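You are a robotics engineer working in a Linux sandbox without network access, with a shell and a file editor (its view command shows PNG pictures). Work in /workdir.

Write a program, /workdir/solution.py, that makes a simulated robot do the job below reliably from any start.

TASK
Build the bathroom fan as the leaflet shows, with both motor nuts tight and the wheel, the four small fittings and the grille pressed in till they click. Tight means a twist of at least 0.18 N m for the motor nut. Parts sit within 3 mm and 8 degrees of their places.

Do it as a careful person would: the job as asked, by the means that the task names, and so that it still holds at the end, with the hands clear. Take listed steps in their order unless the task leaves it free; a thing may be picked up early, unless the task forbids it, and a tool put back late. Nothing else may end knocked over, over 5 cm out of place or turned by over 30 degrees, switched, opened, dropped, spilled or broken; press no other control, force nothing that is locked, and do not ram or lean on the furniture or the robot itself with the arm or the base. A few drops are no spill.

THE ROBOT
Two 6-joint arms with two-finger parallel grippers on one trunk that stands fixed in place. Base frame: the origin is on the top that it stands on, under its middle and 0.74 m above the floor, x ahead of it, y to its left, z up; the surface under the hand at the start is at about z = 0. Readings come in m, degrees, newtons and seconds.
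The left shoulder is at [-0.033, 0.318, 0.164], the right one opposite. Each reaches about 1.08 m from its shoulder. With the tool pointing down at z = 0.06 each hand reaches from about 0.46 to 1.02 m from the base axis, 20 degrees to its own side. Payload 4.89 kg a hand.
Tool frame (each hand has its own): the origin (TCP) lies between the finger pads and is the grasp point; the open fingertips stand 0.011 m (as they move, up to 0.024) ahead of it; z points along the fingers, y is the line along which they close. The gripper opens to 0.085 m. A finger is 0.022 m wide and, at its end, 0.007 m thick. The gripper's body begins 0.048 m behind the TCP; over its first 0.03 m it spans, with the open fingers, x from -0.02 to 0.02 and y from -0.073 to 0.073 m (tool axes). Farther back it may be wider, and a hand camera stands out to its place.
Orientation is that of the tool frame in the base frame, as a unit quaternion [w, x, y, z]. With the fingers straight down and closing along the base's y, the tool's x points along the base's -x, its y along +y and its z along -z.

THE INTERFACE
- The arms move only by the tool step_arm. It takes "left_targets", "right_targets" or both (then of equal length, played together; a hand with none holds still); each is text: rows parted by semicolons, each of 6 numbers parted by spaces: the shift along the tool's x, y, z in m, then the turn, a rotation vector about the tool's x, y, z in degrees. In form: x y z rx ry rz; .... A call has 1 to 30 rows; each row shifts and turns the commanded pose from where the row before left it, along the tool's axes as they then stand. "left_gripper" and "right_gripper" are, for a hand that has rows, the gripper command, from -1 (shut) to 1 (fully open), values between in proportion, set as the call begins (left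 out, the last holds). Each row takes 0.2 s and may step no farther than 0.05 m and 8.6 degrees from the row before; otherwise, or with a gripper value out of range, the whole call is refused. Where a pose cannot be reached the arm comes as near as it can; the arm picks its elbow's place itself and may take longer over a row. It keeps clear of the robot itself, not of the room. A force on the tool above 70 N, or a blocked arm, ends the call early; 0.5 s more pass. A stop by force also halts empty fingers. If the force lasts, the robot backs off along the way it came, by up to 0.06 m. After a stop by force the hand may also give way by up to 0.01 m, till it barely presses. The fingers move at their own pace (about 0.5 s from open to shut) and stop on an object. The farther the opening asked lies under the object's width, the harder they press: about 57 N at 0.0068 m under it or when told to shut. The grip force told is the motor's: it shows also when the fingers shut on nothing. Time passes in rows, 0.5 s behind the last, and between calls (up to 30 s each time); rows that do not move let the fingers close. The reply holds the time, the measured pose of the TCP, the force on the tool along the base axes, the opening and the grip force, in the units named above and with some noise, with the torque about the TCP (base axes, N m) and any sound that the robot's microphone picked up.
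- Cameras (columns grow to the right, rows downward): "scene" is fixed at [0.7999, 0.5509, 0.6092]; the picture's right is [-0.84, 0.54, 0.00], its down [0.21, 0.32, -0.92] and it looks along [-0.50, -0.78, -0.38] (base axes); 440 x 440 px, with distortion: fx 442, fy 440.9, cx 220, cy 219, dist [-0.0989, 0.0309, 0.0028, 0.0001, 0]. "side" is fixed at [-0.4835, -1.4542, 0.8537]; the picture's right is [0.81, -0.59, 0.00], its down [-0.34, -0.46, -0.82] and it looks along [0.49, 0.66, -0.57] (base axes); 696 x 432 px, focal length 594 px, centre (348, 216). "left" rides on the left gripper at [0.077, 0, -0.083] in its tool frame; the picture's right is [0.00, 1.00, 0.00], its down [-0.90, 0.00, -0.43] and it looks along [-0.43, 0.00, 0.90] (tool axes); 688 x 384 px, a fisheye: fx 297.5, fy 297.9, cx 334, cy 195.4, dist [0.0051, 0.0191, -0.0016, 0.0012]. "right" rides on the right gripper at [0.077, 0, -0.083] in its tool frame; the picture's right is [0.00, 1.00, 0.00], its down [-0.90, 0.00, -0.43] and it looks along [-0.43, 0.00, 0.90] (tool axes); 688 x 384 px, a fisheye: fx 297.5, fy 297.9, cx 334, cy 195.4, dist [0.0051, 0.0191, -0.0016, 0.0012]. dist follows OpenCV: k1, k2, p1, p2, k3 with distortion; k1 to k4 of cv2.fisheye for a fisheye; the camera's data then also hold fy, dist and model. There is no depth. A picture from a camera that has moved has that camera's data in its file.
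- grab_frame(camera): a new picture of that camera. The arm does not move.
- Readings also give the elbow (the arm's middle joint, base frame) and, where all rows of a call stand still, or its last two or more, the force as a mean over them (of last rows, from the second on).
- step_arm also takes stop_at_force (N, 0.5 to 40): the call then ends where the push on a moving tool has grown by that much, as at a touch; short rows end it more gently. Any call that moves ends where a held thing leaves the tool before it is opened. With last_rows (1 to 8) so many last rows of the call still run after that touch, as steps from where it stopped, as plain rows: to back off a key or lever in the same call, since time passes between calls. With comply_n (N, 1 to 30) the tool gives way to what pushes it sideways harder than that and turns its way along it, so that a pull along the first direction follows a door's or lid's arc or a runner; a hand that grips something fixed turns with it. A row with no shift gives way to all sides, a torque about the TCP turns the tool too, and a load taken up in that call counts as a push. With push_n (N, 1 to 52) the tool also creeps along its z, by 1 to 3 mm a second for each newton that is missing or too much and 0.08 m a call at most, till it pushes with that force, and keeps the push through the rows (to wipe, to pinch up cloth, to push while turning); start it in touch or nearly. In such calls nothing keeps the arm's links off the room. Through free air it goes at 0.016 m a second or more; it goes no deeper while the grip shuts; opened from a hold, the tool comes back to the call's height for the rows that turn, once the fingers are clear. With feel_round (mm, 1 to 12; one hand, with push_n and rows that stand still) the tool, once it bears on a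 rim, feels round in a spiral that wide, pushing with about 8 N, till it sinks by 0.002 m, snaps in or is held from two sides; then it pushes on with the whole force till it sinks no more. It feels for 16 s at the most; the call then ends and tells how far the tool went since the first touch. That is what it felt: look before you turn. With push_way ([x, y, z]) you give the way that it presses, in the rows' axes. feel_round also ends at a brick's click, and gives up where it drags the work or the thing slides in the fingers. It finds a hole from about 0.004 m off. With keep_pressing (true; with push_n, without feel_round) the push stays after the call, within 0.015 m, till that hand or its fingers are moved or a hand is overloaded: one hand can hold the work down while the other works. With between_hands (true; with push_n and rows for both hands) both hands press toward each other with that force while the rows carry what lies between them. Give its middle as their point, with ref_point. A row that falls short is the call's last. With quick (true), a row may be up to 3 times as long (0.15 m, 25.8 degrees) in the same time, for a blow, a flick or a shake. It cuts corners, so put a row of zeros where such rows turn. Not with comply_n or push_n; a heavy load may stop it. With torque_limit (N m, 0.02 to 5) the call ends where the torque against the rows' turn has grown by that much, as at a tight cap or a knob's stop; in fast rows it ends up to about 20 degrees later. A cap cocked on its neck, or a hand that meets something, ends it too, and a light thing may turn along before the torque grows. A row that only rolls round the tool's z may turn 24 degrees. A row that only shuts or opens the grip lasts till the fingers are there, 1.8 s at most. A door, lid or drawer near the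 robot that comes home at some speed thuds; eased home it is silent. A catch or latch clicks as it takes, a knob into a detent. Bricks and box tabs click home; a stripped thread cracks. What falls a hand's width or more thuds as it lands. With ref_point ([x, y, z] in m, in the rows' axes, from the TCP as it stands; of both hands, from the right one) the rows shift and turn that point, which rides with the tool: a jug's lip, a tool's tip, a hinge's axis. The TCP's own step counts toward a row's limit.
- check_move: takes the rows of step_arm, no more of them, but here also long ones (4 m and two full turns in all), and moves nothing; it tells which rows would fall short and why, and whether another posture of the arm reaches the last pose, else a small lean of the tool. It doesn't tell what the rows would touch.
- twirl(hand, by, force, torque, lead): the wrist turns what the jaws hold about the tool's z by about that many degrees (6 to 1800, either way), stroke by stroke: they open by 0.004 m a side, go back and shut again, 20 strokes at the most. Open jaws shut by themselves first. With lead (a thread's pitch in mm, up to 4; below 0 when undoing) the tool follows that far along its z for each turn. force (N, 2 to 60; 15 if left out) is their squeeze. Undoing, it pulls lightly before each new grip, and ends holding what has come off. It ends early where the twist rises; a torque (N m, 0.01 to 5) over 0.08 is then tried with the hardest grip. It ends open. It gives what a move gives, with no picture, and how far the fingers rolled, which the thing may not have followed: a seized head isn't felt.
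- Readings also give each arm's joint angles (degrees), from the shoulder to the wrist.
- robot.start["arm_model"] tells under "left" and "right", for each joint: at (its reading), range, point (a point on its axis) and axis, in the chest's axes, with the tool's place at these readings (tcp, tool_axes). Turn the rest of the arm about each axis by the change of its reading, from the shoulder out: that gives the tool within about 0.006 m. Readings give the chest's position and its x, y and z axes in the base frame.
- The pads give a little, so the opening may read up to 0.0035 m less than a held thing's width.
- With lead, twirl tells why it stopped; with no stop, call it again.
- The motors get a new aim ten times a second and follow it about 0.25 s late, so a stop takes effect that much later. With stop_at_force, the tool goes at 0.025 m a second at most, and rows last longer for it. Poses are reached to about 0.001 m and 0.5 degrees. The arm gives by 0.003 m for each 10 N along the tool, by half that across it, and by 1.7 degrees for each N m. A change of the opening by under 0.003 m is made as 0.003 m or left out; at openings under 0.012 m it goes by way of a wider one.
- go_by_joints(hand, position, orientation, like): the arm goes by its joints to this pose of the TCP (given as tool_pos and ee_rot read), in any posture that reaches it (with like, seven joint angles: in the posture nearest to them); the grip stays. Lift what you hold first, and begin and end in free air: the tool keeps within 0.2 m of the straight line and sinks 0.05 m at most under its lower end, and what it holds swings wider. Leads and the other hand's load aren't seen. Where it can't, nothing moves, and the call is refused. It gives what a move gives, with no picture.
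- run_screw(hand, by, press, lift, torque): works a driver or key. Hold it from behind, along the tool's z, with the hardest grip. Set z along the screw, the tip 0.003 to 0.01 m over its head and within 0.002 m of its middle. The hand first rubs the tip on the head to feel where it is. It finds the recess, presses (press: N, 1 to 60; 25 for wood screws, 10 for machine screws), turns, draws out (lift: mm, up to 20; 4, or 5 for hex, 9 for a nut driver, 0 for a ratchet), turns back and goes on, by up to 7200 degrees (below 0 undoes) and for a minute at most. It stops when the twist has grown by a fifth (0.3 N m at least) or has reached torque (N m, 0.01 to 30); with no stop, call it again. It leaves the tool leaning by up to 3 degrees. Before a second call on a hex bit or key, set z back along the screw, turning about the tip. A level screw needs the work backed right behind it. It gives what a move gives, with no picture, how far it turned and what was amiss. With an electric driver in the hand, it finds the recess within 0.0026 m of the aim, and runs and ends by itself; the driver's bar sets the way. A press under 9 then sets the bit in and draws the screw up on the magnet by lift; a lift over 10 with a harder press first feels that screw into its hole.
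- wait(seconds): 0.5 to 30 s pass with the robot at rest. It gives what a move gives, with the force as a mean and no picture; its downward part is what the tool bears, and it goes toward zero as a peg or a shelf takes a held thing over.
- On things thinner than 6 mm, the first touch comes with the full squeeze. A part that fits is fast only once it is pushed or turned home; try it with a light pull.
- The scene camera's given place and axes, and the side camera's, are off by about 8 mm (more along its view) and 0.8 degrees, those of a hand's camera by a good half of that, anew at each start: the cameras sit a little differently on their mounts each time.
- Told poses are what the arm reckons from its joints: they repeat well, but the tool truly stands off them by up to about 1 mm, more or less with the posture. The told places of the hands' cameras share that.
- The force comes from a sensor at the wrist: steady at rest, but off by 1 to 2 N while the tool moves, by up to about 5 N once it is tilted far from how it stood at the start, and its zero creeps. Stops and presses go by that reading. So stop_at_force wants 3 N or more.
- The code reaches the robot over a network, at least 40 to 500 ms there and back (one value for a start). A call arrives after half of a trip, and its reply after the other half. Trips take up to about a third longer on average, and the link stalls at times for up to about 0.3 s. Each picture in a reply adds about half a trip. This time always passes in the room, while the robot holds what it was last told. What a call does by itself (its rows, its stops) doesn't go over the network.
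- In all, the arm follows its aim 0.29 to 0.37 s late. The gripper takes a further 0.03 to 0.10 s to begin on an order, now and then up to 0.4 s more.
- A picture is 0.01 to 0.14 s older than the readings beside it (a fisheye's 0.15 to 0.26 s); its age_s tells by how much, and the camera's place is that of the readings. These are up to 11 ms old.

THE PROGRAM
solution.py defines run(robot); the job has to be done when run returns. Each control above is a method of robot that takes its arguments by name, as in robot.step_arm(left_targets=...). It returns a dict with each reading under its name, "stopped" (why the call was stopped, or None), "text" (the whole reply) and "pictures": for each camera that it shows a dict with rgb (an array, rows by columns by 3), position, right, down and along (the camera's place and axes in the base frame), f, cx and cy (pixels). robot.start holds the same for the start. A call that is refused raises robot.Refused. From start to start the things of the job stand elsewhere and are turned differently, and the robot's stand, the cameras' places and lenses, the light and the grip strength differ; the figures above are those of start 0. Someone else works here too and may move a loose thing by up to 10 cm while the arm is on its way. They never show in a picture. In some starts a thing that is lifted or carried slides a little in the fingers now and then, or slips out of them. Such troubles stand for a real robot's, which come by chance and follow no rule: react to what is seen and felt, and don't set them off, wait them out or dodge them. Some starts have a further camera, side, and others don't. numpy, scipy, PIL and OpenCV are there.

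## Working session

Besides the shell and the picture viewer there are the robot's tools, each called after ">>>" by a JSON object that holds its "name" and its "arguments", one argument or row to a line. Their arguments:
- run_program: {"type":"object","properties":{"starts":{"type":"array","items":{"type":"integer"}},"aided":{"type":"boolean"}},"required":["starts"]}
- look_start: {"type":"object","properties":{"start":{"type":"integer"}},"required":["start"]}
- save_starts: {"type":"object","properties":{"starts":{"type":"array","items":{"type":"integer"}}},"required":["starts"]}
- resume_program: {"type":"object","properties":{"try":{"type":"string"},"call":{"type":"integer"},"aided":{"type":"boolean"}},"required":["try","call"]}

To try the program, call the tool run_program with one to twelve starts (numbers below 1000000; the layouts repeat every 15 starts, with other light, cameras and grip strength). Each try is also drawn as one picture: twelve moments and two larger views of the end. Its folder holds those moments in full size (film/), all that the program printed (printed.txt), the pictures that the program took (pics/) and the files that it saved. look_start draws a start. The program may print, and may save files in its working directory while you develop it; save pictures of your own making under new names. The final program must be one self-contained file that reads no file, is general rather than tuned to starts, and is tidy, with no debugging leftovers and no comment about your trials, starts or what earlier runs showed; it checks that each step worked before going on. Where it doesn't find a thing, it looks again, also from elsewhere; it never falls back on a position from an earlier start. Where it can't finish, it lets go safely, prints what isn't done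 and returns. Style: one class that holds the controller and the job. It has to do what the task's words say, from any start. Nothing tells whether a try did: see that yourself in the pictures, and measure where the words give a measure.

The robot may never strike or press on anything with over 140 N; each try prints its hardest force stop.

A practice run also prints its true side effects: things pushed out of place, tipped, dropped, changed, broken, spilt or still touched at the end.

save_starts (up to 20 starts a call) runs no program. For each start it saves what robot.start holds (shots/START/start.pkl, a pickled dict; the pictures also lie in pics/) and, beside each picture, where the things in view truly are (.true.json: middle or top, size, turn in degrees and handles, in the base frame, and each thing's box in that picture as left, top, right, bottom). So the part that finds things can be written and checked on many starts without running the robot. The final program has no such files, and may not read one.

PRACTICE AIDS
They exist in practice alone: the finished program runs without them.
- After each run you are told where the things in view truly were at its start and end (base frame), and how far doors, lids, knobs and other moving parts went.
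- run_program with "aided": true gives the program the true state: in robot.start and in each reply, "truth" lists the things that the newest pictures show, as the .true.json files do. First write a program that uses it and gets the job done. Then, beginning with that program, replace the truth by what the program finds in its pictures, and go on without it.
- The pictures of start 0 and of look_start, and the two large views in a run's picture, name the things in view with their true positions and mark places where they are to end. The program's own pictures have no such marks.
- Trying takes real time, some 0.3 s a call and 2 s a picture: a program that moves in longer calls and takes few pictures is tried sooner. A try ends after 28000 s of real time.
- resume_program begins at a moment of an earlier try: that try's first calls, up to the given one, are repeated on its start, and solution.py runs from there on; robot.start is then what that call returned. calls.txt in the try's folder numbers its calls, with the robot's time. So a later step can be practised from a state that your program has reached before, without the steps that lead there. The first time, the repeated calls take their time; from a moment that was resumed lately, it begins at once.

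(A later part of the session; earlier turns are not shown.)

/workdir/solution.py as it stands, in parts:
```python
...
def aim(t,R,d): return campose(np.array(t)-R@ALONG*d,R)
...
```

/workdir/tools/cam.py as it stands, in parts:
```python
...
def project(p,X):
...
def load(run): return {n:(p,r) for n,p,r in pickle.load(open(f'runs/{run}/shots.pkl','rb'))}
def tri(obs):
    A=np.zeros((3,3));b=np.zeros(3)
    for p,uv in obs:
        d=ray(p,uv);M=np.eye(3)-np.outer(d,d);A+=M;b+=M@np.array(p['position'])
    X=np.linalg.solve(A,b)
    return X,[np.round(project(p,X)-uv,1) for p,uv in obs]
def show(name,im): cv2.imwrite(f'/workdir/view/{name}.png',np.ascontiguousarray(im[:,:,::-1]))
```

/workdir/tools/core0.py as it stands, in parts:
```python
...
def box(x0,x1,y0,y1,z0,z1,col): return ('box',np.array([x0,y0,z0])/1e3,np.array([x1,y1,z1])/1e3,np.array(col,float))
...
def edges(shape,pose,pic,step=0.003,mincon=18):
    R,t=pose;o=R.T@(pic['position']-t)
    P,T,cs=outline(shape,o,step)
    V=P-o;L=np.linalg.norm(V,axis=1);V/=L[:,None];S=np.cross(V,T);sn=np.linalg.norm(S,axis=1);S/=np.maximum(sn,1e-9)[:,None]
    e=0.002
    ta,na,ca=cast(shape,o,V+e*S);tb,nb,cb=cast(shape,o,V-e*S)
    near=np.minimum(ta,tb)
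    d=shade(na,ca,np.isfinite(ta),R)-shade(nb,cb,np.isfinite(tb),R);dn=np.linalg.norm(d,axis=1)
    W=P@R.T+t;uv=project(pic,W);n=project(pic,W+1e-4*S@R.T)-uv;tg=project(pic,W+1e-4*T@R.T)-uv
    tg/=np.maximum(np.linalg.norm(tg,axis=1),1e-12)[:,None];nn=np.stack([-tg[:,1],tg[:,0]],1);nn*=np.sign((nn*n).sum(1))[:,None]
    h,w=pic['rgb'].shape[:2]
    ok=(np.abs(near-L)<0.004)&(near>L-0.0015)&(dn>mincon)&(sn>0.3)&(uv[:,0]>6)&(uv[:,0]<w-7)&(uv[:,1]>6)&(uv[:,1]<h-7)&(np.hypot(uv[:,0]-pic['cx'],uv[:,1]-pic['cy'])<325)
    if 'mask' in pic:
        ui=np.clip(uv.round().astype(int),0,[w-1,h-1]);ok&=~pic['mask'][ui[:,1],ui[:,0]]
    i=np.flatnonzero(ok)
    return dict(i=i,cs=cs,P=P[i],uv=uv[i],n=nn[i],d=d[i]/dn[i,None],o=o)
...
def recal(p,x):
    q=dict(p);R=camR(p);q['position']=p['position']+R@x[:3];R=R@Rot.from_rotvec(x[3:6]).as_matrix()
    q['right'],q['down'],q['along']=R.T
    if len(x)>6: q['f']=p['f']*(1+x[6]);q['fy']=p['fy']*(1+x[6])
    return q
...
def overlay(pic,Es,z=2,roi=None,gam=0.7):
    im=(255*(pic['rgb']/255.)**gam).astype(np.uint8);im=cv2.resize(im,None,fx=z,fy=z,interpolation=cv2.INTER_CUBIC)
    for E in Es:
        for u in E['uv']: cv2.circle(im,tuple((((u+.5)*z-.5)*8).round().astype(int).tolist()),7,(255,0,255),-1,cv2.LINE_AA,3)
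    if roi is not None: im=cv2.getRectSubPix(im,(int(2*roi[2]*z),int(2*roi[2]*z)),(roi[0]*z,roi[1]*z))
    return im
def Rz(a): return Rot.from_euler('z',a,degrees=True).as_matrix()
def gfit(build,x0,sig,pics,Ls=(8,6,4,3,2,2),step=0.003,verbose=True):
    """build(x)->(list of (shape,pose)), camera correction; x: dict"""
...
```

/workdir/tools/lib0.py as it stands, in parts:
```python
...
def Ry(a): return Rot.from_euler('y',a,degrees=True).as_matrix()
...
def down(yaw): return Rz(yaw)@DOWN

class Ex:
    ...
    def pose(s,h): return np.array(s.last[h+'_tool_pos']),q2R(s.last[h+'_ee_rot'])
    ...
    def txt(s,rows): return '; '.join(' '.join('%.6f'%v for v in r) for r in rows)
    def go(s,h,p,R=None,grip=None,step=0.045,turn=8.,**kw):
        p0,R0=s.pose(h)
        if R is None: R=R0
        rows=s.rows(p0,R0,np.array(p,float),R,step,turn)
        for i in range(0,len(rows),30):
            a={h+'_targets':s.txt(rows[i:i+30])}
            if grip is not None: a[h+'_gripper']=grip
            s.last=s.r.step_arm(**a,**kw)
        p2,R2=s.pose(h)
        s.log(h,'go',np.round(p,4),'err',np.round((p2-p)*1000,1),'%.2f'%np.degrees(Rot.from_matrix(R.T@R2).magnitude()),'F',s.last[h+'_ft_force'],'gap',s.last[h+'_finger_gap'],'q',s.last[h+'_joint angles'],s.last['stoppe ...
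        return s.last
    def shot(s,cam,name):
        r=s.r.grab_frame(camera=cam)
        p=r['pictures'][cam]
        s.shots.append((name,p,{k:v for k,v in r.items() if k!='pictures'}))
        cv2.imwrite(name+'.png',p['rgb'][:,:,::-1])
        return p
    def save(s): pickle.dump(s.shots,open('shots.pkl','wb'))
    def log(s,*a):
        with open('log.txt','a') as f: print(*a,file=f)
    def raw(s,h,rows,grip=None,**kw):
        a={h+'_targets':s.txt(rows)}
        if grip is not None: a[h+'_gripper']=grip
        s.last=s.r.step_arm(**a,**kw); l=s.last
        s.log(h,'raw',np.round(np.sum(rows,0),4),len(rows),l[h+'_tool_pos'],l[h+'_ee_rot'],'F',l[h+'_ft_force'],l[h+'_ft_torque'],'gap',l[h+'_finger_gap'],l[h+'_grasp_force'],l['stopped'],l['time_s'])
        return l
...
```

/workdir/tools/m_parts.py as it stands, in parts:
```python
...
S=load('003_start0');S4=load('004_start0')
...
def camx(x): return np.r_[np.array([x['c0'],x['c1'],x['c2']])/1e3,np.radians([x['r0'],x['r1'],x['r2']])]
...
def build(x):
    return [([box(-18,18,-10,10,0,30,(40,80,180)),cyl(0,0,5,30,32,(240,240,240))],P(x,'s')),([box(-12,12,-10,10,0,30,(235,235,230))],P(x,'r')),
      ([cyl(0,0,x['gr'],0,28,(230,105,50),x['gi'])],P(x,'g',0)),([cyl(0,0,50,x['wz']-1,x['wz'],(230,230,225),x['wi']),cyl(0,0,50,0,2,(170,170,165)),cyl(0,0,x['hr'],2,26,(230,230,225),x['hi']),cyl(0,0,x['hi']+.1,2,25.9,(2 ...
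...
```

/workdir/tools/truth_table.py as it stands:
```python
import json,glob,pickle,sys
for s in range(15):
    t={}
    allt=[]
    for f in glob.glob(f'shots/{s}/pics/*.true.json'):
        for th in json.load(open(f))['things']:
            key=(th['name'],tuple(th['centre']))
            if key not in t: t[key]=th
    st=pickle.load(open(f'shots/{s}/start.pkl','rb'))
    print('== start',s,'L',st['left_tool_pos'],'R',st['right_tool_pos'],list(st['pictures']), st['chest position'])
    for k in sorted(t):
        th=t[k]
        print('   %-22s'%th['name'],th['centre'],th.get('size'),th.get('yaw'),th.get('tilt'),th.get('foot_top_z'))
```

View /workdir/view/a.png

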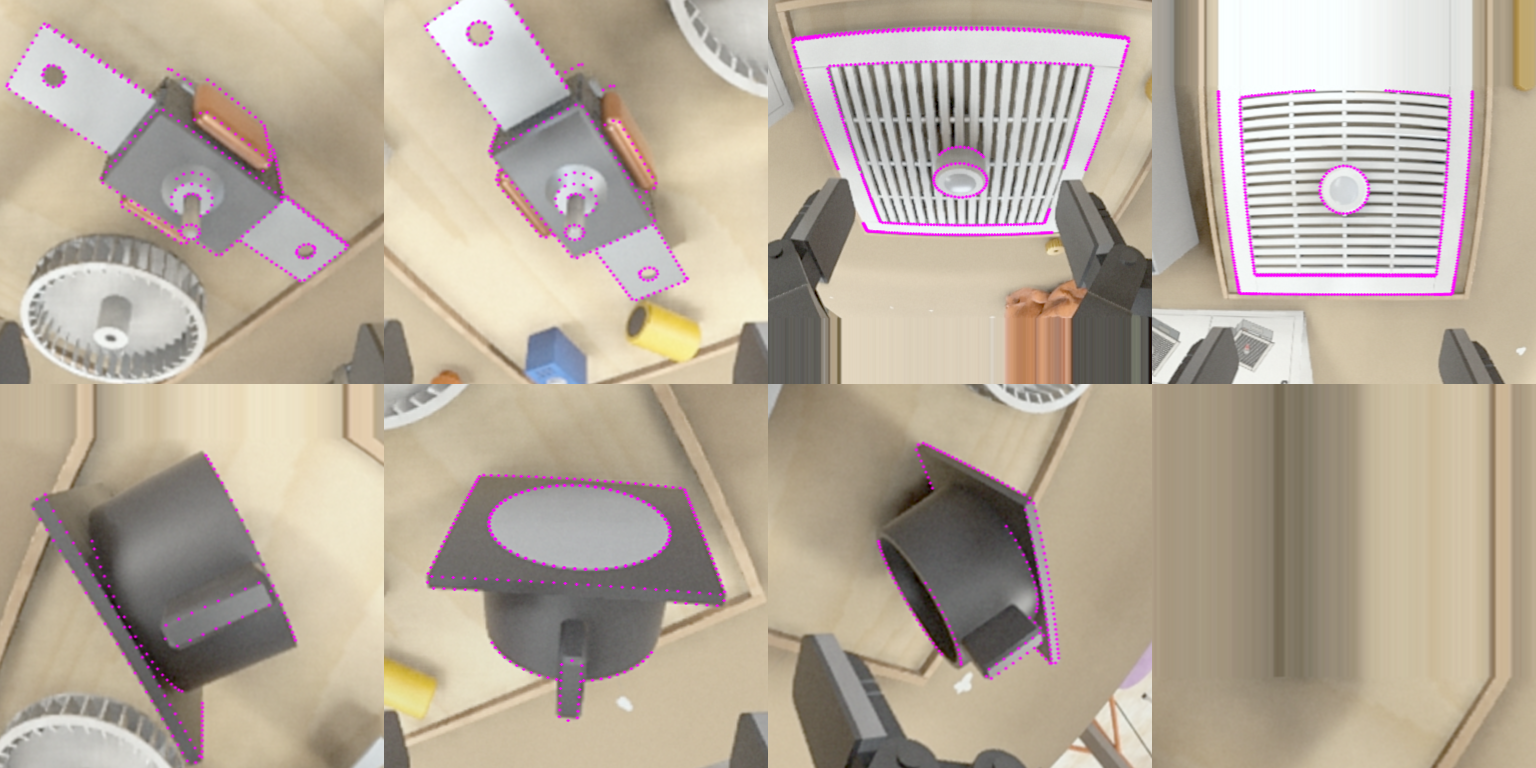

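```bash
cd /workdir; sed -i 's/ok=(np.abs(near-L)<0.004)&(near>L-0.0015)&/ok=(np.abs(near-L)<0.007)\&(np.maximum(ta,tb)>L-0.0015)\&/' tools/core0.py; cat > tools/m_rail.py <<'E'
import sys; sys.path.insert(0,'tools')
from m_parts import *
h=pickle.load(open('view/cal1.pkl','rb'));cx=camx(h)
R=Rz(h['yaw']);t=np.array([h['x'],h['y'],0])/1e3
def cr(k,pt,r,z):
    q=recal(S['house%d'%k][0],cx);u=project(q,R@np.array(pt)/1e3+t);return overlay(q,[],z,(u[0],u[1],r),.8)
show('a',np.vstack([np.hstack([cr(6,(105,s*44,60),32,6) for s in(-1,1)]+[cr(8,(105,s*44,50),32,6) for s in(-1,1)]),np.hstack([cr(9,(105,s*44,40),48,4) for s in(-1,1)]+[cr(10,(105,s*44,40),48,4) for s in(-1,1)])]))
G=(170,175,180)
def shape(g):
    sh=[box(98,100,-95,95,0,h['H'],(120,120,120))]
    for s in(-1,1):
        sh+=[box(100,g.x1,*sorted((s*g.y0,s*g.y1)),0,g.z,(220,220,220)),box(g.x0,g.x1,*sorted((s*g.y2,s*g.y1)),0,g.z,(220,220,220))]
    return sh
b=lambda x:([(shape(type('o',(),x)),(R,t))],cx)
x0=dict(x1=109,x0=105.5,y0=43,y1=47,y2=38,z=62)
gfit(b,x0,{k:3 for k in x0},[S['house%d'%k][0] for k in(6,8,9,10)],(8,6,4,3,2,2),0.001)
E
python3 tools/m_rail.py; python3 -c "
import cv2,numpy as np
ims=[cv2.imread(f'shots/{s}/pics/000_side.png') for s in (8,9)]+[cv2.imread(f'shots/{s}/pics/000_scene.png')[:432] for s in (8,)]
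cv2.imwrite('view/b.png',np.hstack(ims))"
```

```text
n 3787 found 0.63 mad 0.61 x1=109.03(0.04) x0=107.66(0.06) y0=43.61(0.05) y1=49.04(0.03) y2=37.53(0.04) z=57.30(0.08)
```

View /workdir/view/a.png

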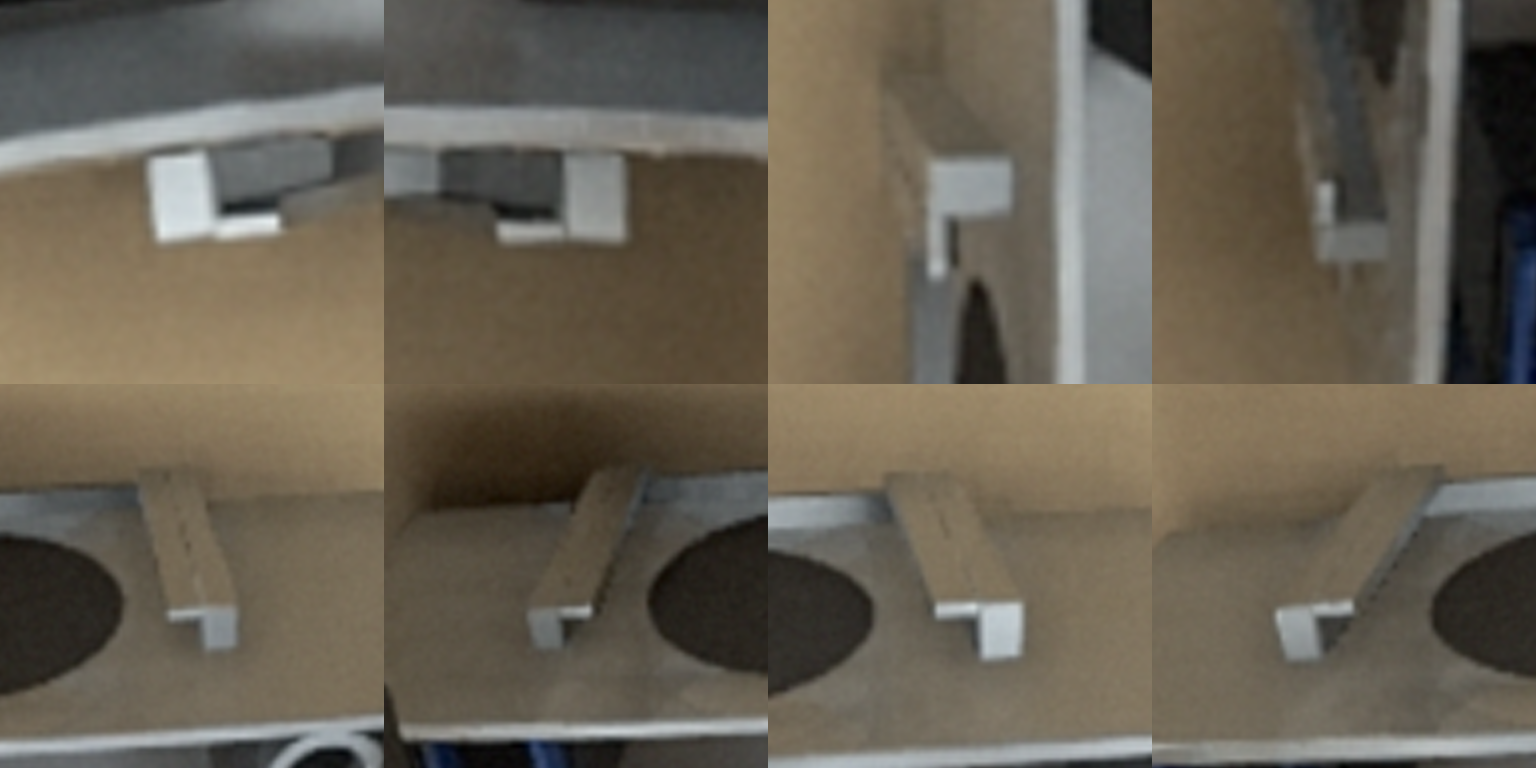

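View /workdir/view/b.png

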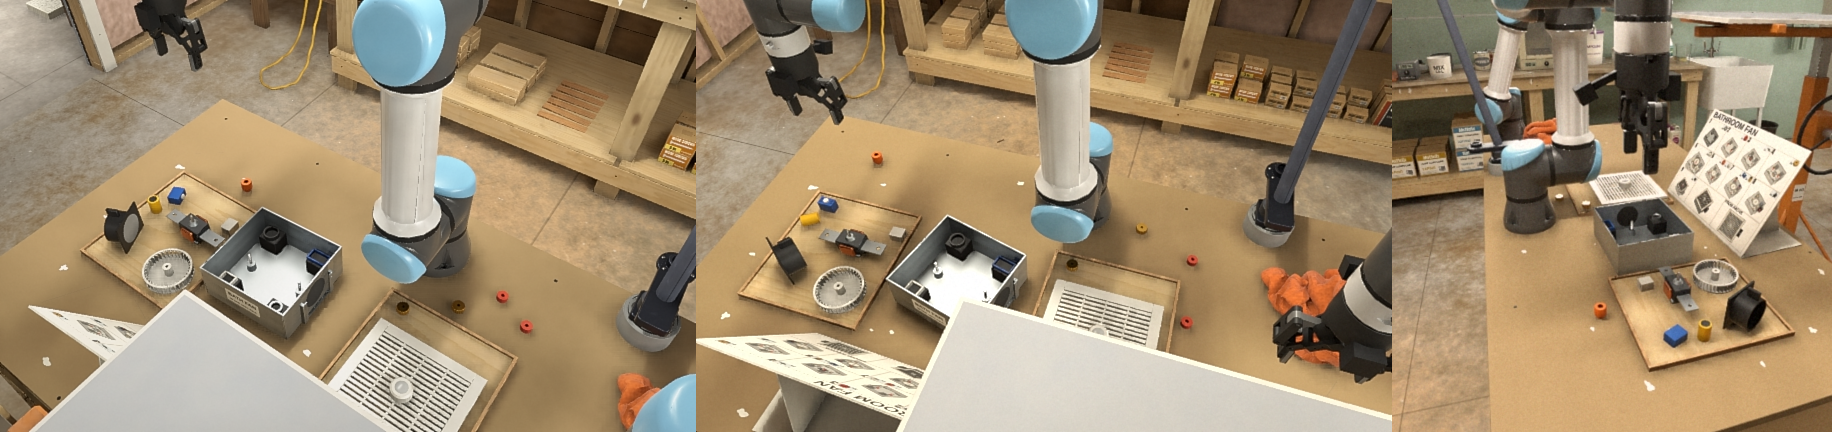

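```bash
cd /workdir; python3 -c "
import sys; sys.path.insert(0,'tools')
from cam import *
L=lambda s,c:pickle.load(open(f'shots/{s}/start.pkl','rb'))['pictures'][c]
print(tri([(L(8,'side'),np.array([184,291.])),(L(9,'side'),np.array([264,301.])),(L(0,'scene'),np.array([118,148.]))]))
print('mast',tri([(L(8,'side'),np.array([694,140.])),(L(9,'side'),np.array([628,58.]))]))
print('mast foot',tri([(L(8,'side'),np.array([648,325.])),(L(9,'side'),np.array([572,225.]))]))
for s in range(15): print(s,np.round(L(s,'scene')['position'],2),end=' ')
"
cat tools/lib0.py > solution.py; cat >> solution.py <<'E'
def run(robot):
    e=Ex(robot)
    def chk(h,p,R):
        p0,R0=e.pose(h)
        hi=np.array(p)+[0,0,0.12]
        rows=e.rows(p0,R0,hi,R,10,200)+e.rows(hi,R,np.array(p),R,0.02,200)
        r=robot.check_move(**{h+'_targets':e.txt(rows)})
        e.log(h,p,np.round(R[:,0],2),np.round(R[:,2],2),{k:v for k,v in r.items() if k not in('pictures','text','stopped')} if not hasattr(e,'once') else '',r['text'][:330].replace('\n',' | '))
        e.once=1
    chk('left',[0.233,-0.39,0.03],down(-90))
    chk('left',[0.095,-0.319,0.026],down(-90))
    chk('right',[0.233,-0.39,0.03],down(0))
    e.go('right',[-0.05,-0.88,0.35],down(-30)); e.go('right',[-0.16,-0.78,0.35],down(-45))
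    e.go('left',[0.3,-0.15,0.3],down(-90))
    for p in ([0.233,-0.39,0.03],[0.095,-0.319,0.026],[0.065,-0.302,0.026],[0.156,-0.316,0.026],[0.054,-0.204,0.026],[0.132,-0.133,0.026]):
        for yaw,tilt in ((-90,0),(-90,-15),(-30,0)):
            chk('left',p,down(yaw)@Ry(tilt))
    e.go('left',[0.17,-0.20,0.22],down(-90)); e.raw('left',[Z]); e.shot('left','l0')
    e.go('left',[0.25,-0.17,0.11],down(-90)); e.raw('left',[Z]); e.shot('left','l1')
    e.go('left',[0.10,-0.22,0.11],down(-90)); e.raw('left',[Z]); e.shot('left','l2')
    e.go('left',[0.23,-0.34,0.11],down(-90)); e.raw('left',[Z]); e.shot('left','l3');e.shot('side','s');e.shot('scene','sc')
    e.save()
E
```

```text
(array([ 0.52152734, -0.48363656,  0.34817678]), [array([ 46.8, -14.9]), array([  1.4, -23.8]), array([-33.4,   9. ])])
mast (array([ 0.08151752, -0.06838801,  0.48338874]), [array([ 0.8, -2.6]), array([-0.3,  2.3])])
mast foot (array([-0.13658469,  0.03872247, -0.13758313]), [array([ 0.9, -1.5]), array([-0.5,  1.4])])
0 [0.8  0.55 0.61] 1 [0.77 0.27 0.51] 2 [ 0.41 -1.46  0.41] 3 [ 0.02 -1.43  0.56] 4 [-0.17 -1.75  0.4 ] 5 [0.7  0.69 0.41] 6 [-0.6  -1.89  0.77] 7 [-0.11 -1.33  0.55] 8 [ 0.   -1.47  0.57] 9 [ 0.09 -1.5   0.34] 10 [0.49 0.42 0.57] 11 [0.88 0.58 0.63] 12 [-0.65 -1.57  0.53] 13 [ 0.09 -1.44  0.4 ] 14 [-0.09 -0.05  0.85] 
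```

>>> {"name": "run_program", "arguments": {
  "starts": [0]
}}

```text
start 0: the program ran to its end; ended at 19 s after 38 calls; force stops 0; side effects: none; picture: runs/005_start0/film.png
truly, at the start (base frame, m): fan housing middle [0.35, -0.568, 0.041], turned -86.0 degrees; motor mount middle [0.095, -0.319, 0.006], turned -152.0 degrees; fan motor middle [0.325, -0.855, 0.038], turned -90.0 degrees; motor mount middle [0.083, -0.178, 0.006], turned 159.0 degrees; duct collar middle [0.44, -0.949, 0.051], turned -124.0 degrees; motor nut middle [0.265, -0.13, 0.008], turned -90.0 degrees; motor capacitor middle [0.308, -0.976, 0.019], turned -60.0 degrees; motor nut middle [0.233, -0.373, 0.014], turned 159.0 degrees; blower wheel middle [0.432, -0.825, 0.019], turned -90.0 degrees; fan grille middle [0.383, -0.3, 0.023], turned -90.0 degrees; fan receptacle middle [0.242, -0.805, 0.021], turned -90.0 degrees; cable gland middle [0.147, -0.971, 0.014], turned 29.0 degrees; humidity sensor middle [0.242, -0.97, 0.022], turned -90.0 degrees; orange crew t-shirt middle [0.192, 0.143, 0.044], its own corners (two of the hem, then the upper outer ends) [[0.098, 0.135, 0.003], [0.202, 0.162, 0.002], [0.111, 0.014, 0.012], [0.123, 0.202, 0.001]], the middle of its top edge [0.302, 0.111, 0.004], 12% lying open; fan parts board middle [0.35, -0.89, 0.006], turned -90.0 degrees; fan grille board middle [0.35, -0.3, 0.006], turned -90.0 degrees
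truly, at the end (base frame, m): fan housing middle [0.35, -0.568, 0.041], turned -86.0 degrees; motor mount middle [0.095, -0.319, 0.006], turned -152.0 degrees; fan motor middle [0.325, -0.855, 0.038], turned -90.0 degrees; motor mount middle [0.083, -0.178, 0.006], turned 159.0 degrees; duct collar middle [0.44, -0.949, 0.051], turned -124.0 degrees; motor nut middle [0.265, -0.13, 0.008], turned -90.0 degrees; motor capacitor middle [0.308, -0.976, 0.019], turned -60.0 degrees; motor nut middle [0.233, -0.373, 0.014], turned 159.0 degrees; blower wheel middle [0.432, -0.825, 0.019], turned -90.0 degrees; fan grille middle [0.383, -0.3, 0.023], turned -90.0 degrees; fan receptacle middle [0.242, -0.805, 0.021], turned -90.0 degrees; cable gland middle [0.147, -0.971, 0.014], turned 29.0 degrees; humidity sensor middle [0.242, -0.97, 0.022], turned -90.0 degrees; fan grille board middle [0.35, -0.3, 0.006], turned -90.0 degrees; fan leaflet middle [0.618, -0.555, 0.133], turned -89.0 degrees
```

```bash
cd /workdir; cat runs/005_start0/log.txt | grep -v raw | cut -c1-420
```

```text
left [0.233, -0.39, 0.03] [-0.  1.  0.] [ 0.  0. -1.] {'left hand would fall short': 'row 1, 2, 3, 4, 5, 6, 7 (row 1: the arm would meet the other arm; short by 0.121 m and 28.0 degrees; no clear posture reaches the last pose from here)'} left hand would fall short: row 1, 2, 3, 4, 5, 6, 7 (row 1: the arm would meet the other arm; short by 0.121 m and 28.0 degrees; no clear posture reaches the last pose from here)
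left [0.095, -0.319, 0.026] [-0.  1.  0.] [ 0.  0. -1.]  left hand would fall short: row 1, 2, 3, 4, 5, 6, 7 (row 1: the arm would meet the other arm; short by 0.02 m and 4.0 degrees; no clear posture reaches the last pose from here)
right [0.233, -0.39, 0.03] [-1.  0.  0.] [ 0.  0. -1.]  right hand would fall short: row 1, 2, 3, 4, 5, 6, 7 (row 1: the arm would meet the robot's body; short by 0.137 m and 0.0 degrees; no clear posture reaches the last pose from here; it does with the tool turned by [0.0, 15.0, 0.0] degrees about the base axes)
right go [-0.05 -0.88  0.35] err [-0.2  0.4  0.1] 0.45 F [0.3, -0.9, -0.4] gap 0.0851 q [-120.0, -5.1, 0.0, 94.3, 89.0, 90.0, -89.8] None [] 2.2
right go [-0.16 -0.78  0.35] err [ 0.  -0.2 -0.6] 0.66 F [0.8, -0.3, -0.2] gap 0.0851 q [-140.1, -12.8, 0.0, 101.0, 88.7, 89.7, -95.4] None [] 3.7
left go [ 0.3  -0.15  0.3 ] err [-0.4  0.4  0.7] 0.37 F [0.1, 0.4, 0.0] gap 0.0851 q [54.8, 15.4, 0.0, 79.2, 94.7, 90.3, -35.1] None [] 6.9
left [0.233, -0.39, 0.03] [-0.  1.  0.] [ 0.  0. -1.]  every row is in reach
left [0.233, -0.39, 0.03] [-0.    0.97 -0.26] [ 0.   -0.26 -0.97]  every row is in reach
left [0.233, -0.39, 0.03] [-0.87  0.5   0.  ] [ 0.  0. -1.]  left hand would fall short: row 1, 2, 3, 4 (row 1: the arm would meet the other arm; short by 0.013 m and 3.0 degrees; another posture of the arm reaches the last pose)
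left [0.095, -0.319, 0.026] [-0.  1.  0.] [ 0.  0. -1.]  left hand would fall short: row 1, 2, 3, 4, 5, 6, 7 (row 1: the arm would meet the other arm; short by 0.004 m and 0.0 degrees; no clear posture reaches the last pose from here)
left [0.095, -0.319, 0.026] [-0.    0.97 -0.26] [ 0.   -0.26 -0.97]  left hand would fall short: row 5, 6, 7 (row 5: the arm would meet the other arm; short by 0.022 m and 0.0 degrees; no clear posture reaches the last pose from here)
left [0.095, -0.319, 0.026] [-0.87  0.5   0.  ] [ 0.  0. -1.]  left hand would fall short: row 1, 2, 3, 4, 5, 6, 7 (row 1: the arm would meet the other arm; short by 0.048 m and 10.0 degrees; no clear posture reaches the last pose from here)
left [0.065, -0.302, 0.026] [-0.  1.  0.] [ 0.  0. -1.]  left hand would fall short: row 3, 4, 5, 6, 7 (row 3: the arm would meet the other arm; short by 0.015 m and 0.0 degrees; no clear posture reaches the last pose from here; it does with the tool turned by [-11.0, -11.0, 0.0] degrees about the base axes)
left [0.065, -0.302, 0.026] [-0.    0.97 -0.26] [ 0.   -0.26 -0.97]  every row is in reach
left [0.065, -0.302, 0.026] [-0.87  0.5   0.  ] [ 0.  0. -1.]  left hand would fall short: row 1, 2, 3, 4, 5, 6, 7 (row 1: the arm would meet the other arm; short by 0.03 m and 6.0 degrees; no clear posture reaches the last pose from here)
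left [0.156, -0.316, 0.026] [-0.  1.  0.] [ 0.  0. -1.]  left hand would fall short: row 7 (row 7: the arm would meet the robot's body; short by 0.021 m and 0.0 degrees; no clear posture reaches the last pose from here; it does with the tool turned by [0.0, 15.0, 0.0] degrees about the base axes)
left [0.156, -0.316, 0.026] [-0.    0.97 -0.26] [ 0.   -0.26 -0.97]  left hand would fall short: row 5, 6, 7 (row 5: the arm would meet the robot's body; short by 0.017 m and 0.0 degrees; another posture of the arm reaches the last pose)
left [0.156, -0.316, 0.026] [-0.87  0.5   0.  ] [ 0.  0. -1.]  left hand would fall short: row 1, 2, 3, 4, 5, 6, 7 (row 1: the arm would meet the other arm; short by 0.016 m and 3.0 degrees; no clear posture reaches the last pose from here)
left [0.054, -0.204, 0.026] [-0.  1.  0.] [ 0.  0. -1.]  every row is in reach
left [0.054, -0.204, 0.026] [-0.    0.97 -0.26] [ 0.   -0.26 -0.97]  every row is in reach
left [0.054, -0.204, 0.026] [-0.87  0.5   0.  ] [ 0.  0. -1.]  every row is in reach
left [0.132, -0.133, 0.026] [-0.  1.  0.] [ 0.  0. -1.]  every row is in reach
left [0.132, -0.133, 0.026] [-0.    0.97 -0.26] [ 0.   -0.26 -0.97]  every row is in reach
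left [0.132, -0.133, 0.026] [-0.87  0.5   0.  ] [ 0.  0. -1.]  every row is in reach
left go [ 0.17 -0.2   0.22] err [ 0.  -0.4  0.2] 0.20 F [-0.2, 0.2, 0.2] gap 0.0851 q [67.7, 18.8, 0.0, 86.6, 105.6, 90.0, -22.5] None [] 9.8
left go [ 0.25 -0.17  0.11] err [-0.7  1.1 -0.5] 0.46 F [-0.4, 0.3, 0.0] gap 0.0851 q [59.5, 23.3, 0.0, 97.8, 121.0, 89.7, -30.2] None [] 12.4
left go [ 0.1  -0.22  0.11] err [-0.6  0.2  0.2] 0.50 F [0.2, 0.4, 0.1] gap 0.0851 q [74.5, 26.2, 0.0, 93.3, 119.0, 90.3, -15.7] None [] 15.0
left go [ 0.23 -0.34  0.11] err [ 0.2 -0.1 -0.8] 0.34 F [-0.6, 0.7, -0.1] gap 0.0851 q [67.5, 43.8, 0.0, 63.9, 107.5, 90.0, -22.8] None [] 17.6
```

```bash
cd /workdir
cat > src/a_head.py <<'E'
"""Builds the bathroom fan in the leaflet's order.

Every thing is a small solid model that is fitted to the edges in the hand cameras' pictures.
The right hand assembles; the left one hands over what lies too near the right arm's foot.
Poses are 4 x 4 matrices in metres and angles are degrees; the models are written in millimetres.
"""
import itertools
from types import SimpleNamespace as Record

import cv2
import numpy as np
from numpy.linalg import inv, norm
from scipy.spatial.transform import Rotation


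def shift(x=0.0, y=0.0, z=0.0):
    pose = np.eye(4)
    pose[:3, 3] = x, y, z
    return pose


def turn(x=0.0, y=0.0, z=0.0):
    pose = np.eye(4)
    pose[:3, :3] = cv2.Rodrigues(np.radians([x, y, z], dtype=float))[0]
    return pose


def turn_of(pose):
    return Rotation.from_matrix(pose[:3, :3]).as_rotvec(degrees=True)


def carry(pose, points):
    return np.asarray(points) @ pose[:3, :3].T + pose[:3, 3]


def wrap(angle, period=360):
    return (angle + period / 2) % period - period / 2


def bearing(vector):
    return np.degrees(np.arctan2(vector[1], vector[0]))


def hanging(point, yaw, lean=0.0):
    """A tool pose with the fingers down. The camera looks toward yaw; a positive lean lifts it."""
    return shift(*point) @ turn(z=yaw) @ turn(y=180 + lean)


def yaw_of(pose):
    return bearing(pose[:3, 1]) - 90


def box(x0, x1, y0, y1, z0, z1, colour):
    low, high = np.sort([[x0, y0, z0], [x1, y1, z1]], axis=0) / 1000
    return Record(round=False, low=low, high=high, colour=np.array(colour, float))


def tube(u, v, radius, w0, w1, colour, bore=0.0, axis=2):
    """A cylinder from w0 to w1 along the given axis; u and v place it on the two axes that follow."""
    order = [(axis + 1) % 3, (axis + 2) % 3, axis]
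    back = np.argsort(order)
    low = np.array([u - radius, v - radius, w0])[back] / 1000
    high = np.array([u + radius, v + radius, w1])[back] / 1000
    return Record(round=True, low=low, high=high, colour=np.array(colour, float), order=order, back=back,
                  radius=radius / 1000, bore=bore / 1000, half=(w1 - w0) / 2000)


def frame(x, y, half_x, half_y, wall, z0, z1, colour):
    """Four walls round an opening of the given half sizes."""
    out_x, out_y = half_x + wall, half_y + wall
    return ([box(x + s * half_x, x + s * out_x, y - out_y, y + out_y, z0, z1, colour) for s in (-1, 1)]
            + [box(x - out_x, x + out_x, y + s * half_y, y + s * out_y, z0, z1, colour) for s in (-1, 1)])


E
cat > src/c_motion.py <<'E'
class FanBuilder:
    """The controller of both arms, the vision and the job."""

    def __init__(self, robot):
        self.robot = robot
        self.reading = dict(robot.start)
        self.aim = {hand: self.tool(hand) for hand in HANDS}
        self.arms = {hand: self.read_arm(hand) for hand in HANDS}
        self.mounting = {hand: np.eye(4) for hand in HANDS}
        self.tint = {}
        self.where = {}
        self.fitted = []
        self.held = dict.fromkeys(HANDS)
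        self.overviews = []
        self.heard = ''

    # ---- the arms

    def tool(self, hand):
        w, x, y, z = self.reading[hand + '_ee_rot']
        pose = shift(*self.reading[hand + '_tool_pos'])
        pose[:3, :3] = Rotation.from_quat([x, y, z, w]).as_matrix()
        return pose

    def gap(self, hand):
        return self.reading[hand + '_finger_gap']

    def read_arm(self, hand):
        model = self.reading['arm_model'][hand]
        joints = [i for i, axis in enumerate(model['axis']) if norm(axis) > 0.5]
        chest = np.array(self.reading['chest position'])
        home = shift(*(chest + model['tcp']))
        home[:3, :3] = np.transpose(model['tool_axes'])
        arm = Record(joints=joints, home=home, **{key: np.array(model[key], float)[joints]
                                                  for key in ('at', 'range', 'point', 'axis')})
        arm.point += chest
        arm.foot = arm.point[0, :2]
        arm.sense = np.sign(arm.axis[0, 2])
        return arm

    def forward(self, hand, angles):
        """The tool's pose, and each joint's point and axis, at these joint angles."""
        arm, pose, points, axes = self.arms[hand], np.eye(4), [], []
        for point, axis, change in zip(arm.point, arm.axis, angles - arm.at):
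            points.append(carry(pose, point))
            axes.append(pose[:3, :3] @ axis)
            link = turn(*(axis * change))
            link[:3, 3] = point - link[:3, :3] @ point
            pose = pose @ link
        return pose @ arm.home, np.array(points), np.array(axes)

    def posture(self, hand, goal):
        """Joint angles for a tool pose with the elbow up, or None where it is out of the joints' reach."""
        arm = self.arms[hand]
        wrist = carry(goal, [0, 0, -WRIST_LENGTH])[:2] - arm.foot
        heading = arm.sense * bearing(wrist) - np.degrees(np.arcsin(min(1, WRIST_OFFSET / norm(wrist))))
        angles = np.array([heading, 0, 110, 110, 90, wrap(heading - arm.sense * yaw_of(goal))])
        for _ in range(25):
            pose, points, axes = self.forward(hand, angles)
            miss = np.r_[goal[:3, 3] - pose[:3, 3], np.radians(turn_of(goal @ inv(pose)))]
            if norm(miss) < 1e-3:
                angles[5] = wrap(angles[5])
                inside = (angles > arm.range[:, 0] + 3) & (angles < arm.range[:, 1] - 3)
                return angles if inside.all() and 12 < angles[4] < 168 else None
            rates = np.vstack([np.cross(axes, pose[:3, 3] - points).T, axes.T])
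            step = np.degrees(np.linalg.solve(rates.T @ rates + 1e-5 * np.eye(6), rates.T @ miss))
            angles = angles + step * min(1, 25 / np.abs(step).max())
        return None

    def path(self, hand, goals, step=0.045):
        """Poses through the goals, a row apart, with the wrist turning the way that its range allows."""
        arm, start, poses = self.arms[hand], self.aim[hand], []
        angles = np.array(self.reading[hand + '_joint angles'])[arm.joints]
        for goal in goals:
            yaw, swing = yaw_of(start), wrap(yaw_of(goal) - yaw_of(start))
            ahead = self.posture(hand, goal)
            if ahead is not None:
                rough = arm.sense * (ahead[0] - angles[0] - ahead[5] + angles[5])
                swing, angles = rough + wrap(swing - rough), ahead
            lean = turn(z=-yaw) @ start
            lean[:3, 3] = 0
            bend = turn_of(inv(lean) @ turn(z=-yaw_of(goal)) @ goal)
            way = goal[:3, 3] - start[:3, 3]
            count = int(max(norm(way) / step, (abs(swing) + norm(bend)) / 8.2)) + 1
            poses += [shift(*(start[:3, 3] + s * way)) @ turn(z=yaw + s * swing) @ lean @ turn(*(s * bend))
                      for s in np.arange(1, count + 1) / count]
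            start = goal
        return poses

    @staticmethod
    def rows(start, poses):
        steps = [inv(a) @ b for a, b in zip([start] + poses, poses)]
        return '; '.join(' '.join(f'{v:.6f}' for v in [*s[:3, 3], *turn_of(s)]) for s in steps)

    def call(self, control, **arguments):
        reply = getattr(self.robot, control)(**arguments)
        self.reading.update(reply)
        self.heard += reply['text']
        return reply

    def play(self, hand, poses, opening=None, **options):
        """Runs the poses as rows and returns why the arm stopped early, or None."""
        if opening is not None:
            options[hand + '_gripper'] = float(np.clip(2 * opening / WIDEST - 1, -1, 1))
        for first in range(0, len(poses), 30):
            batch = poses[first:first + 30]
            reply = self.call('step_arm', **{hand + '_targets': self.rows(self.aim[hand], batch)}, **options)
            miss = inv(batch[-1]) @ self.tool(hand)
            astray = reply['stopped'] or 'push_n' in options or norm(miss[:3, 3]) > 0.004 or norm(turn_of(miss)) > 3
            self.aim[hand] = self.tool(hand) if astray else batch[-1]
            if reply['stopped']:
                return reply['stopped']
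        return None

    def go(self, hand, *goals, step=0.045, **options):
        return self.play(hand, self.path(hand, goals, step), **options)

    def in_reach(self, hand, goals):
        """Whether the arm can follow the goals from where it is without meeting the robot itself."""
        if any(self.posture(hand, goal) is None for goal in goals):
            return False
        poses = self.path(hand, goals)
        poses = poses[::-1][::len(poses) // 30 + 1][::-1]
        reply = self.robot.check_move(**{hand + '_targets': self.rows(self.aim[hand], poses)})
        return 'fall short' not in reply['text']

E
cat > src/b_models.py <<'E'
HANDS = ('left', 'right')
WIDEST = 0.085
WRIST_LENGTH, WRIST_OFFSET = 0.242, 0.134
E
cat > build.py <<'E'
import sys,glob
s=''.join(open(f).read() for f in sorted(glob.glob('/workdir/src/*.py')))
if len(sys.argv)>1:
    s+='\n\n'+open('/workdir/dev/base.py').read()
    for a in sys.argv[1:]:
        s+='\n\n'+(open(f'/workdir/dev/{a}.py').read() if '=' not in a else a+'\n')
open('/workdir/solution.py','w').write(s)
compile(s,'solution.py','exec')
E
mkdir -p dev; cat > dev/base.py <<'E'
import pickle, time, traceback, re
def f3(v, k=1000, n=1): return '[' + ' '.join('%.*f' % (n, x * k) for x in np.ravel(v)) + ']'
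def fp(T): return 'None' if T is None else f3(T[:3, 3]) + ' yaw %.1f z%s' % (yaw_of(T), f3(T[:3, 2], 1, 2))
KNOWN = re.compile(r'^(time_s|left_|right_|chest|right joints|left joints|truth)')
class Spy:
    def __init__(s, robot):
        s.r = robot; s.start = robot.start; s.Refused = robot.Refused; s.n = 0; s.shots = []; s.truth = robot.start.get('truth'); s.f = open('log.txt', 'w')
    def log(s, *a): print(*a, file=s.f, flush=True)
    def __getattr__(s, name):
        def f(**kw):
            r = getattr(s.r, name)(**kw); s.n += 1
            if r.get('truth'): s.truth = r['truth']
            if name == 'grab_frame':
                s.shots.append((str(s.n), r['pictures'][kw['camera']], {k: v for k, v in r.items() if k != 'pictures'}))
                s.log(s.n, 'pic', kw['camera']); return r
            if name == 'check_move':
                s.log(s.n, 'check', r['text'][:150]); return r
            h = kw.get('hand') or ('left' if 'left_targets' in kw else 'right')
            o = {k: (round(v, 3) if isinstance(v, float) else v) for k, v in kw.items() if not k.endswith('targets') and k != 'hand'}
            w, x, y, z = r[h + '_ee_rot']; T = shift(*r[h + '_tool_pos']); T[:3, :3] = Rotation.from_quat([x, y, z, w]).as_matrix()
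            extra = [l for l in r['text'].split('\n') if not KNOWN.match(l)]
            s.log(s.n, 't%.0f' % r['time_s'], h[0].upper(), name if name != 'step_arm' else 'x%d' % (kw[h + '_targets'].count(';') + 1), o or '', fp(T), 'F', f3(r[h + '_ft_force'], 1), 'Tz %.2f' % r[h + '_ft_torque'][2],
                  'g %.1f/%.0f' % (r[h + '_finger_gap'] * 1000, r[h + '_grasp_force']), *extra)
            return r
        return f
    def save(s): pickle.dump(s.shots, open('shots.pkl', 'wb'))
def run(robot):
    spy = Spy(robot)
    try: main(spy)
    except Exception:
        spy.log(traceback.format_exc()); print(traceback.format_exc()[-600:])
    finally: spy.save()
E
cat > dev/e1.py <<'E'
CAMP=np.array([0.077,0,-0.083]); ALONG=np.array([-0.43,0,0.903])
def look(t,yaw,lean,d):
    T=hanging([0,0,0],yaw,lean); T[:3,3]=np.array(t)-T[:3,:3]@(ALONG*d+CAMP); return T
def main(r):
    b=FanBuilder(r)
    def pic(h,*T,**k):
        if T: b.go(h,*T,**k)
        b.go(h,b.aim[h]); b.call('grab_frame',camera=h)
    H=hanging
    for yaw in (-90,-170): 
        T=look((0.147,-0.971,0.014),yaw,-35,0.17); T[2,3]=max(T[2,3],.06); pic('right',H(T[:3,3]+[0,0,.1],yaw,-35),T)
    T=look((0.44,-0.949,0.04),20,-35,0.2);T[2,3]=0.125; pic('right',H([0.25,-0.97,0.2],0),T)
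    T=look((0.383,-0.19,0.01),-90,-35,0.17)
    b.go('left',H([0.45,0.25,0.35],-20))
    pic('right',H([0.35,-0.8,0.25],0),H([0.42,-0.4,0.25],0),H([0.42,-0.1,0.25],-60),T)
    pic('right',H([0.35,-0.1,0.2],-60),look((0.265,-0.13,0.008),-100,-30,0.17))
    pic('right',H([0.28,-0.15,0.2],-60),H([0.265,-0.13,0.08],-60))
    b.go('right',H([0.4,-0.15,0.2],0))
    b.go('right',H([0.42,-0.15,0.16],0),opening=0.034)
    T=look((0.42,-0.15,0.21),-90,-55,0.25)
    pic('left',H([0.42,0.15,0.3],-90),T)
    b.go('right',H([0.42,-0.15,0.16],-90+180)); pic('left')
    b.go('right',H([0.42,-0.15,0.16],-90)); pic('left')
    b.go('right',H([0.42,-0.15,0.16],-90),opening=0.085); pic('left')
E
python3 build.py e1; python3 -c "
import sys; sys.path.insert(0,'tools')
from cam import *
L=lambda s,c:pickle.load(open(f'shots/{s}/start.pkl','rb'))['pictures'][c]
print(tri([(L(8,'side'),np.array([184,291.])),(L(9,'side'),np.array([264,301.]))]), L(8,'side')['position'],L(9,'side')['position'])
"
```

```text
(array([ 0.62436587, -0.42384589,  0.48324836]), [array([ 0.5, -0.4]), array([-0.3,  0.5])]) [ 0.8113 -0.0899  0.9725] [ 0.8544 -0.2638  0.9406]
```

>>> {"name": "run_program", "arguments": {
  "starts": [0],
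  "aided": true
}}

```text
start 0: the program ran to its end; ended at 62 s after 35 calls; force stops 0; side effects: none; picture: runs/006_start0/film.png
truly, at the start (base frame, m): fan housing middle [0.35, -0.568, 0.041], turned -86.0 degrees; motor mount middle [0.095, -0.319, 0.006], turned -152.0 degrees; fan motor middle [0.325, -0.855, 0.038], turned -90.0 degrees; motor mount middle [0.083, -0.178, 0.006], turned 159.0 degrees; duct collar middle [0.44, -0.949, 0.051], turned -124.0 degrees; motor nut middle [0.265, -0.13, 0.008], turned -90.0 degrees; motor capacitor middle [0.308, -0.976, 0.019], turned -60.0 degrees; motor nut middle [0.233, -0.373, 0.014], turned 159.0 degrees; blower wheel middle [0.432, -0.825, 0.019], turned -90.0 degrees; fan grille middle [0.383, -0.3, 0.023], turned -90.0 degrees; fan receptacle middle [0.242, -0.805, 0.021], turned -90.0 degrees; cable gland middle [0.147, -0.971, 0.014], turned 29.0 degrees; humidity sensor middle [0.242, -0.97, 0.022], turned -90.0 degrees; orange crew t-shirt middle [0.192, 0.143, 0.044], its own corners (two of the hem, then the upper outer ends) [[0.098, 0.135, 0.003], [0.202, 0.162, 0.002], [0.111, 0.014, 0.012], [0.123, 0.202, 0.001]], the middle of its top edge [0.302, 0.111, 0.004], 12% lying open; fan parts board middle [0.35, -0.89, 0.006], turned -90.0 degrees; fan grille board middle [0.35, -0.3, 0.006], turned -90.0 degrees
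truly, at the end (base frame, m): fan housing middle [0.35, -0.568, 0.041], turned -86.0 degrees; motor mount middle [0.095, -0.319, 0.006], turned -152.0 degrees; fan motor middle [0.325, -0.855, 0.038], turned -90.0 degrees; motor mount middle [0.083, -0.178, 0.006], turned 159.0 degrees; duct collar middle [0.44, -0.949, 0.051], turned -124.0 degrees; motor nut middle [0.265, -0.13, 0.008], turned -90.0 degrees; motor capacitor middle [0.308, -0.976, 0.019], turned -60.0 degrees; motor nut middle [0.233, -0.373, 0.014], turned 159.0 degrees; blower wheel middle [0.432, -0.825, 0.019], turned -90.0 degrees; fan grille middle [0.383, -0.3, 0.023], turned -90.0 degrees; fan receptacle middle [0.242, -0.805, 0.021], turned -90.0 degrees; cable gland middle [0.147, -0.971, 0.014], turned 29.0 degrees; humidity sensor middle [0.242, -0.97, 0.022], turned -90.0 degrees; fan grille board middle [0.35, -0.3, 0.006], turned -90.0 degrees; orange crew t-shirt middle [0.192, 0.143, 0.044], its own corners (two of the hem, then the upper outer ends) [[0.098, 0.135, 0.003], [0.202, 0.162, 0.002], [0.111, 0.014, 0.012], [0.123, 0.202, 0.001]], the middle of its top edge [0.302, 0.111, 0.004], 12% lying open
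```

```bash
cd /workdir; grep -v ' x1 ' runs/006_start0/log.txt | cut -c1-200; python3 -c "
import sys; sys.path.insert(0,'tools')
from cam import *
S=[v[0] for v in load('006_start0').values()]
g=lambda im,e=.6:(255*(im/255.)**e).astype(np.uint8)
def crop(p,t,r,sz,e=.8):
    u,v=project(p,t); return g(cv2.resize(cv2.getRectSubPix(p['rgb'],(2*r,2*r),(u,v)),(sz,sz),interpolation=cv2.INTER_CUBIC)[::-1,::-1],e)
show('a',np.vstack([np.hstack([crop(S[0],(.147,-.971,.014),45,300),crop(S[2],(.44,-.949,.04),90,300,.5),crop(S[3],(.32,-.19,.01),90,300),crop(S[4],(.265,-.13,.008),45,300),crop(S[5],(.265,-.13,.008),45,300)]),np.hstack([crop(S[k],(.42,-.15,.21),125,500,.5) for k in (6,7,8)])]))
"
```

```text
1 t4 R x19  [147.1 -934.0 74.1] yaw -90.2 z[0.00 -0.57 -0.82] F [0.7 -0.6 -0.8] Tz -0.06 g 85.1/0
3 pic right
4 t9 R x13  [184.0 -965.0 74.1] yaw -169.8 z[-0.56 -0.10 -0.82] F [-3.1 -2.2 0.8] Tz -0.12 g 85.1/0
6 pic right
7 t17 R x30  [324.5 -971.1 157.1] yaw 11.5 z[0.33 0.07 -0.94] F [1.8 -0.3 -0.2] Tz 0.04 g 85.1/0
8 t18 R x3  [380.3 -971.6 125.3] yaw 20.2 z[0.54 0.20 -0.82] F [1.7 -0.3 -0.3] Tz 0.07 g 85.1/0
10 pic right
11 t22 L x8  [449.5 250.2 349.5] yaw -20.0 z[-0.00 -0.01 -1.00] F [-0.5 -0.4 0.1] Tz -0.02 g 85.1/0
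12 t28 R x30  [397.2 -133.1 136.4] yaw -78.6 z[0.08 -0.37 -0.93] F [0.3 -0.2 -1.2] Tz -0.02 g 85.1/0
13 t30 R x3  [383.3 -153.4 68.6] yaw -89.9 z[-0.00 -0.58 -0.82] F [1.2 -0.5 -0.9] Tz -0.11 g 85.1/0
15 pic right
16 t35 R x17  [270.9 -98.7 69.6] yaw -99.8 z[-0.09 -0.49 -0.87] F [0.1 -0.9 -0.4] Tz -0.03 g 85.1/0
18 pic right
19 t39 R x12  [265.6 -130.3 79.1] yaw -60.0 z[-0.00 -0.00 -1.00] F [0.5 -1.0 -0.6] Tz 0.02 g 85.1/0
21 pic right
22 t42 R x8  [400.1 -150.1 198.6] yaw 0.2 z[-0.00 0.00 -1.00] F [0.9 -1.2 -0.2] Tz 0.00 g 85.1/0
24 t48 L x16  [419.6 -15.7 266.6] yaw -89.9 z[0.00 -0.82 -0.58] F [0.5 1.0 2.7] Tz -0.08 g 85.1/0
26 pic left
27 t52 R x11  [420.3 -150.3 158.7] yaw -270.0 z[0.00 -0.00 -1.00] F [0.5 -0.9 -0.7] Tz 0.03 g 33.9/0
29 pic left
30 t58 R x22  [420.4 -150.3 159.1] yaw -89.8 z[-0.00 -0.00 -1.00] F [0.2 -0.9 -0.2] Tz 0.01 g 33.9/0
32 pic left
35 pic left
```

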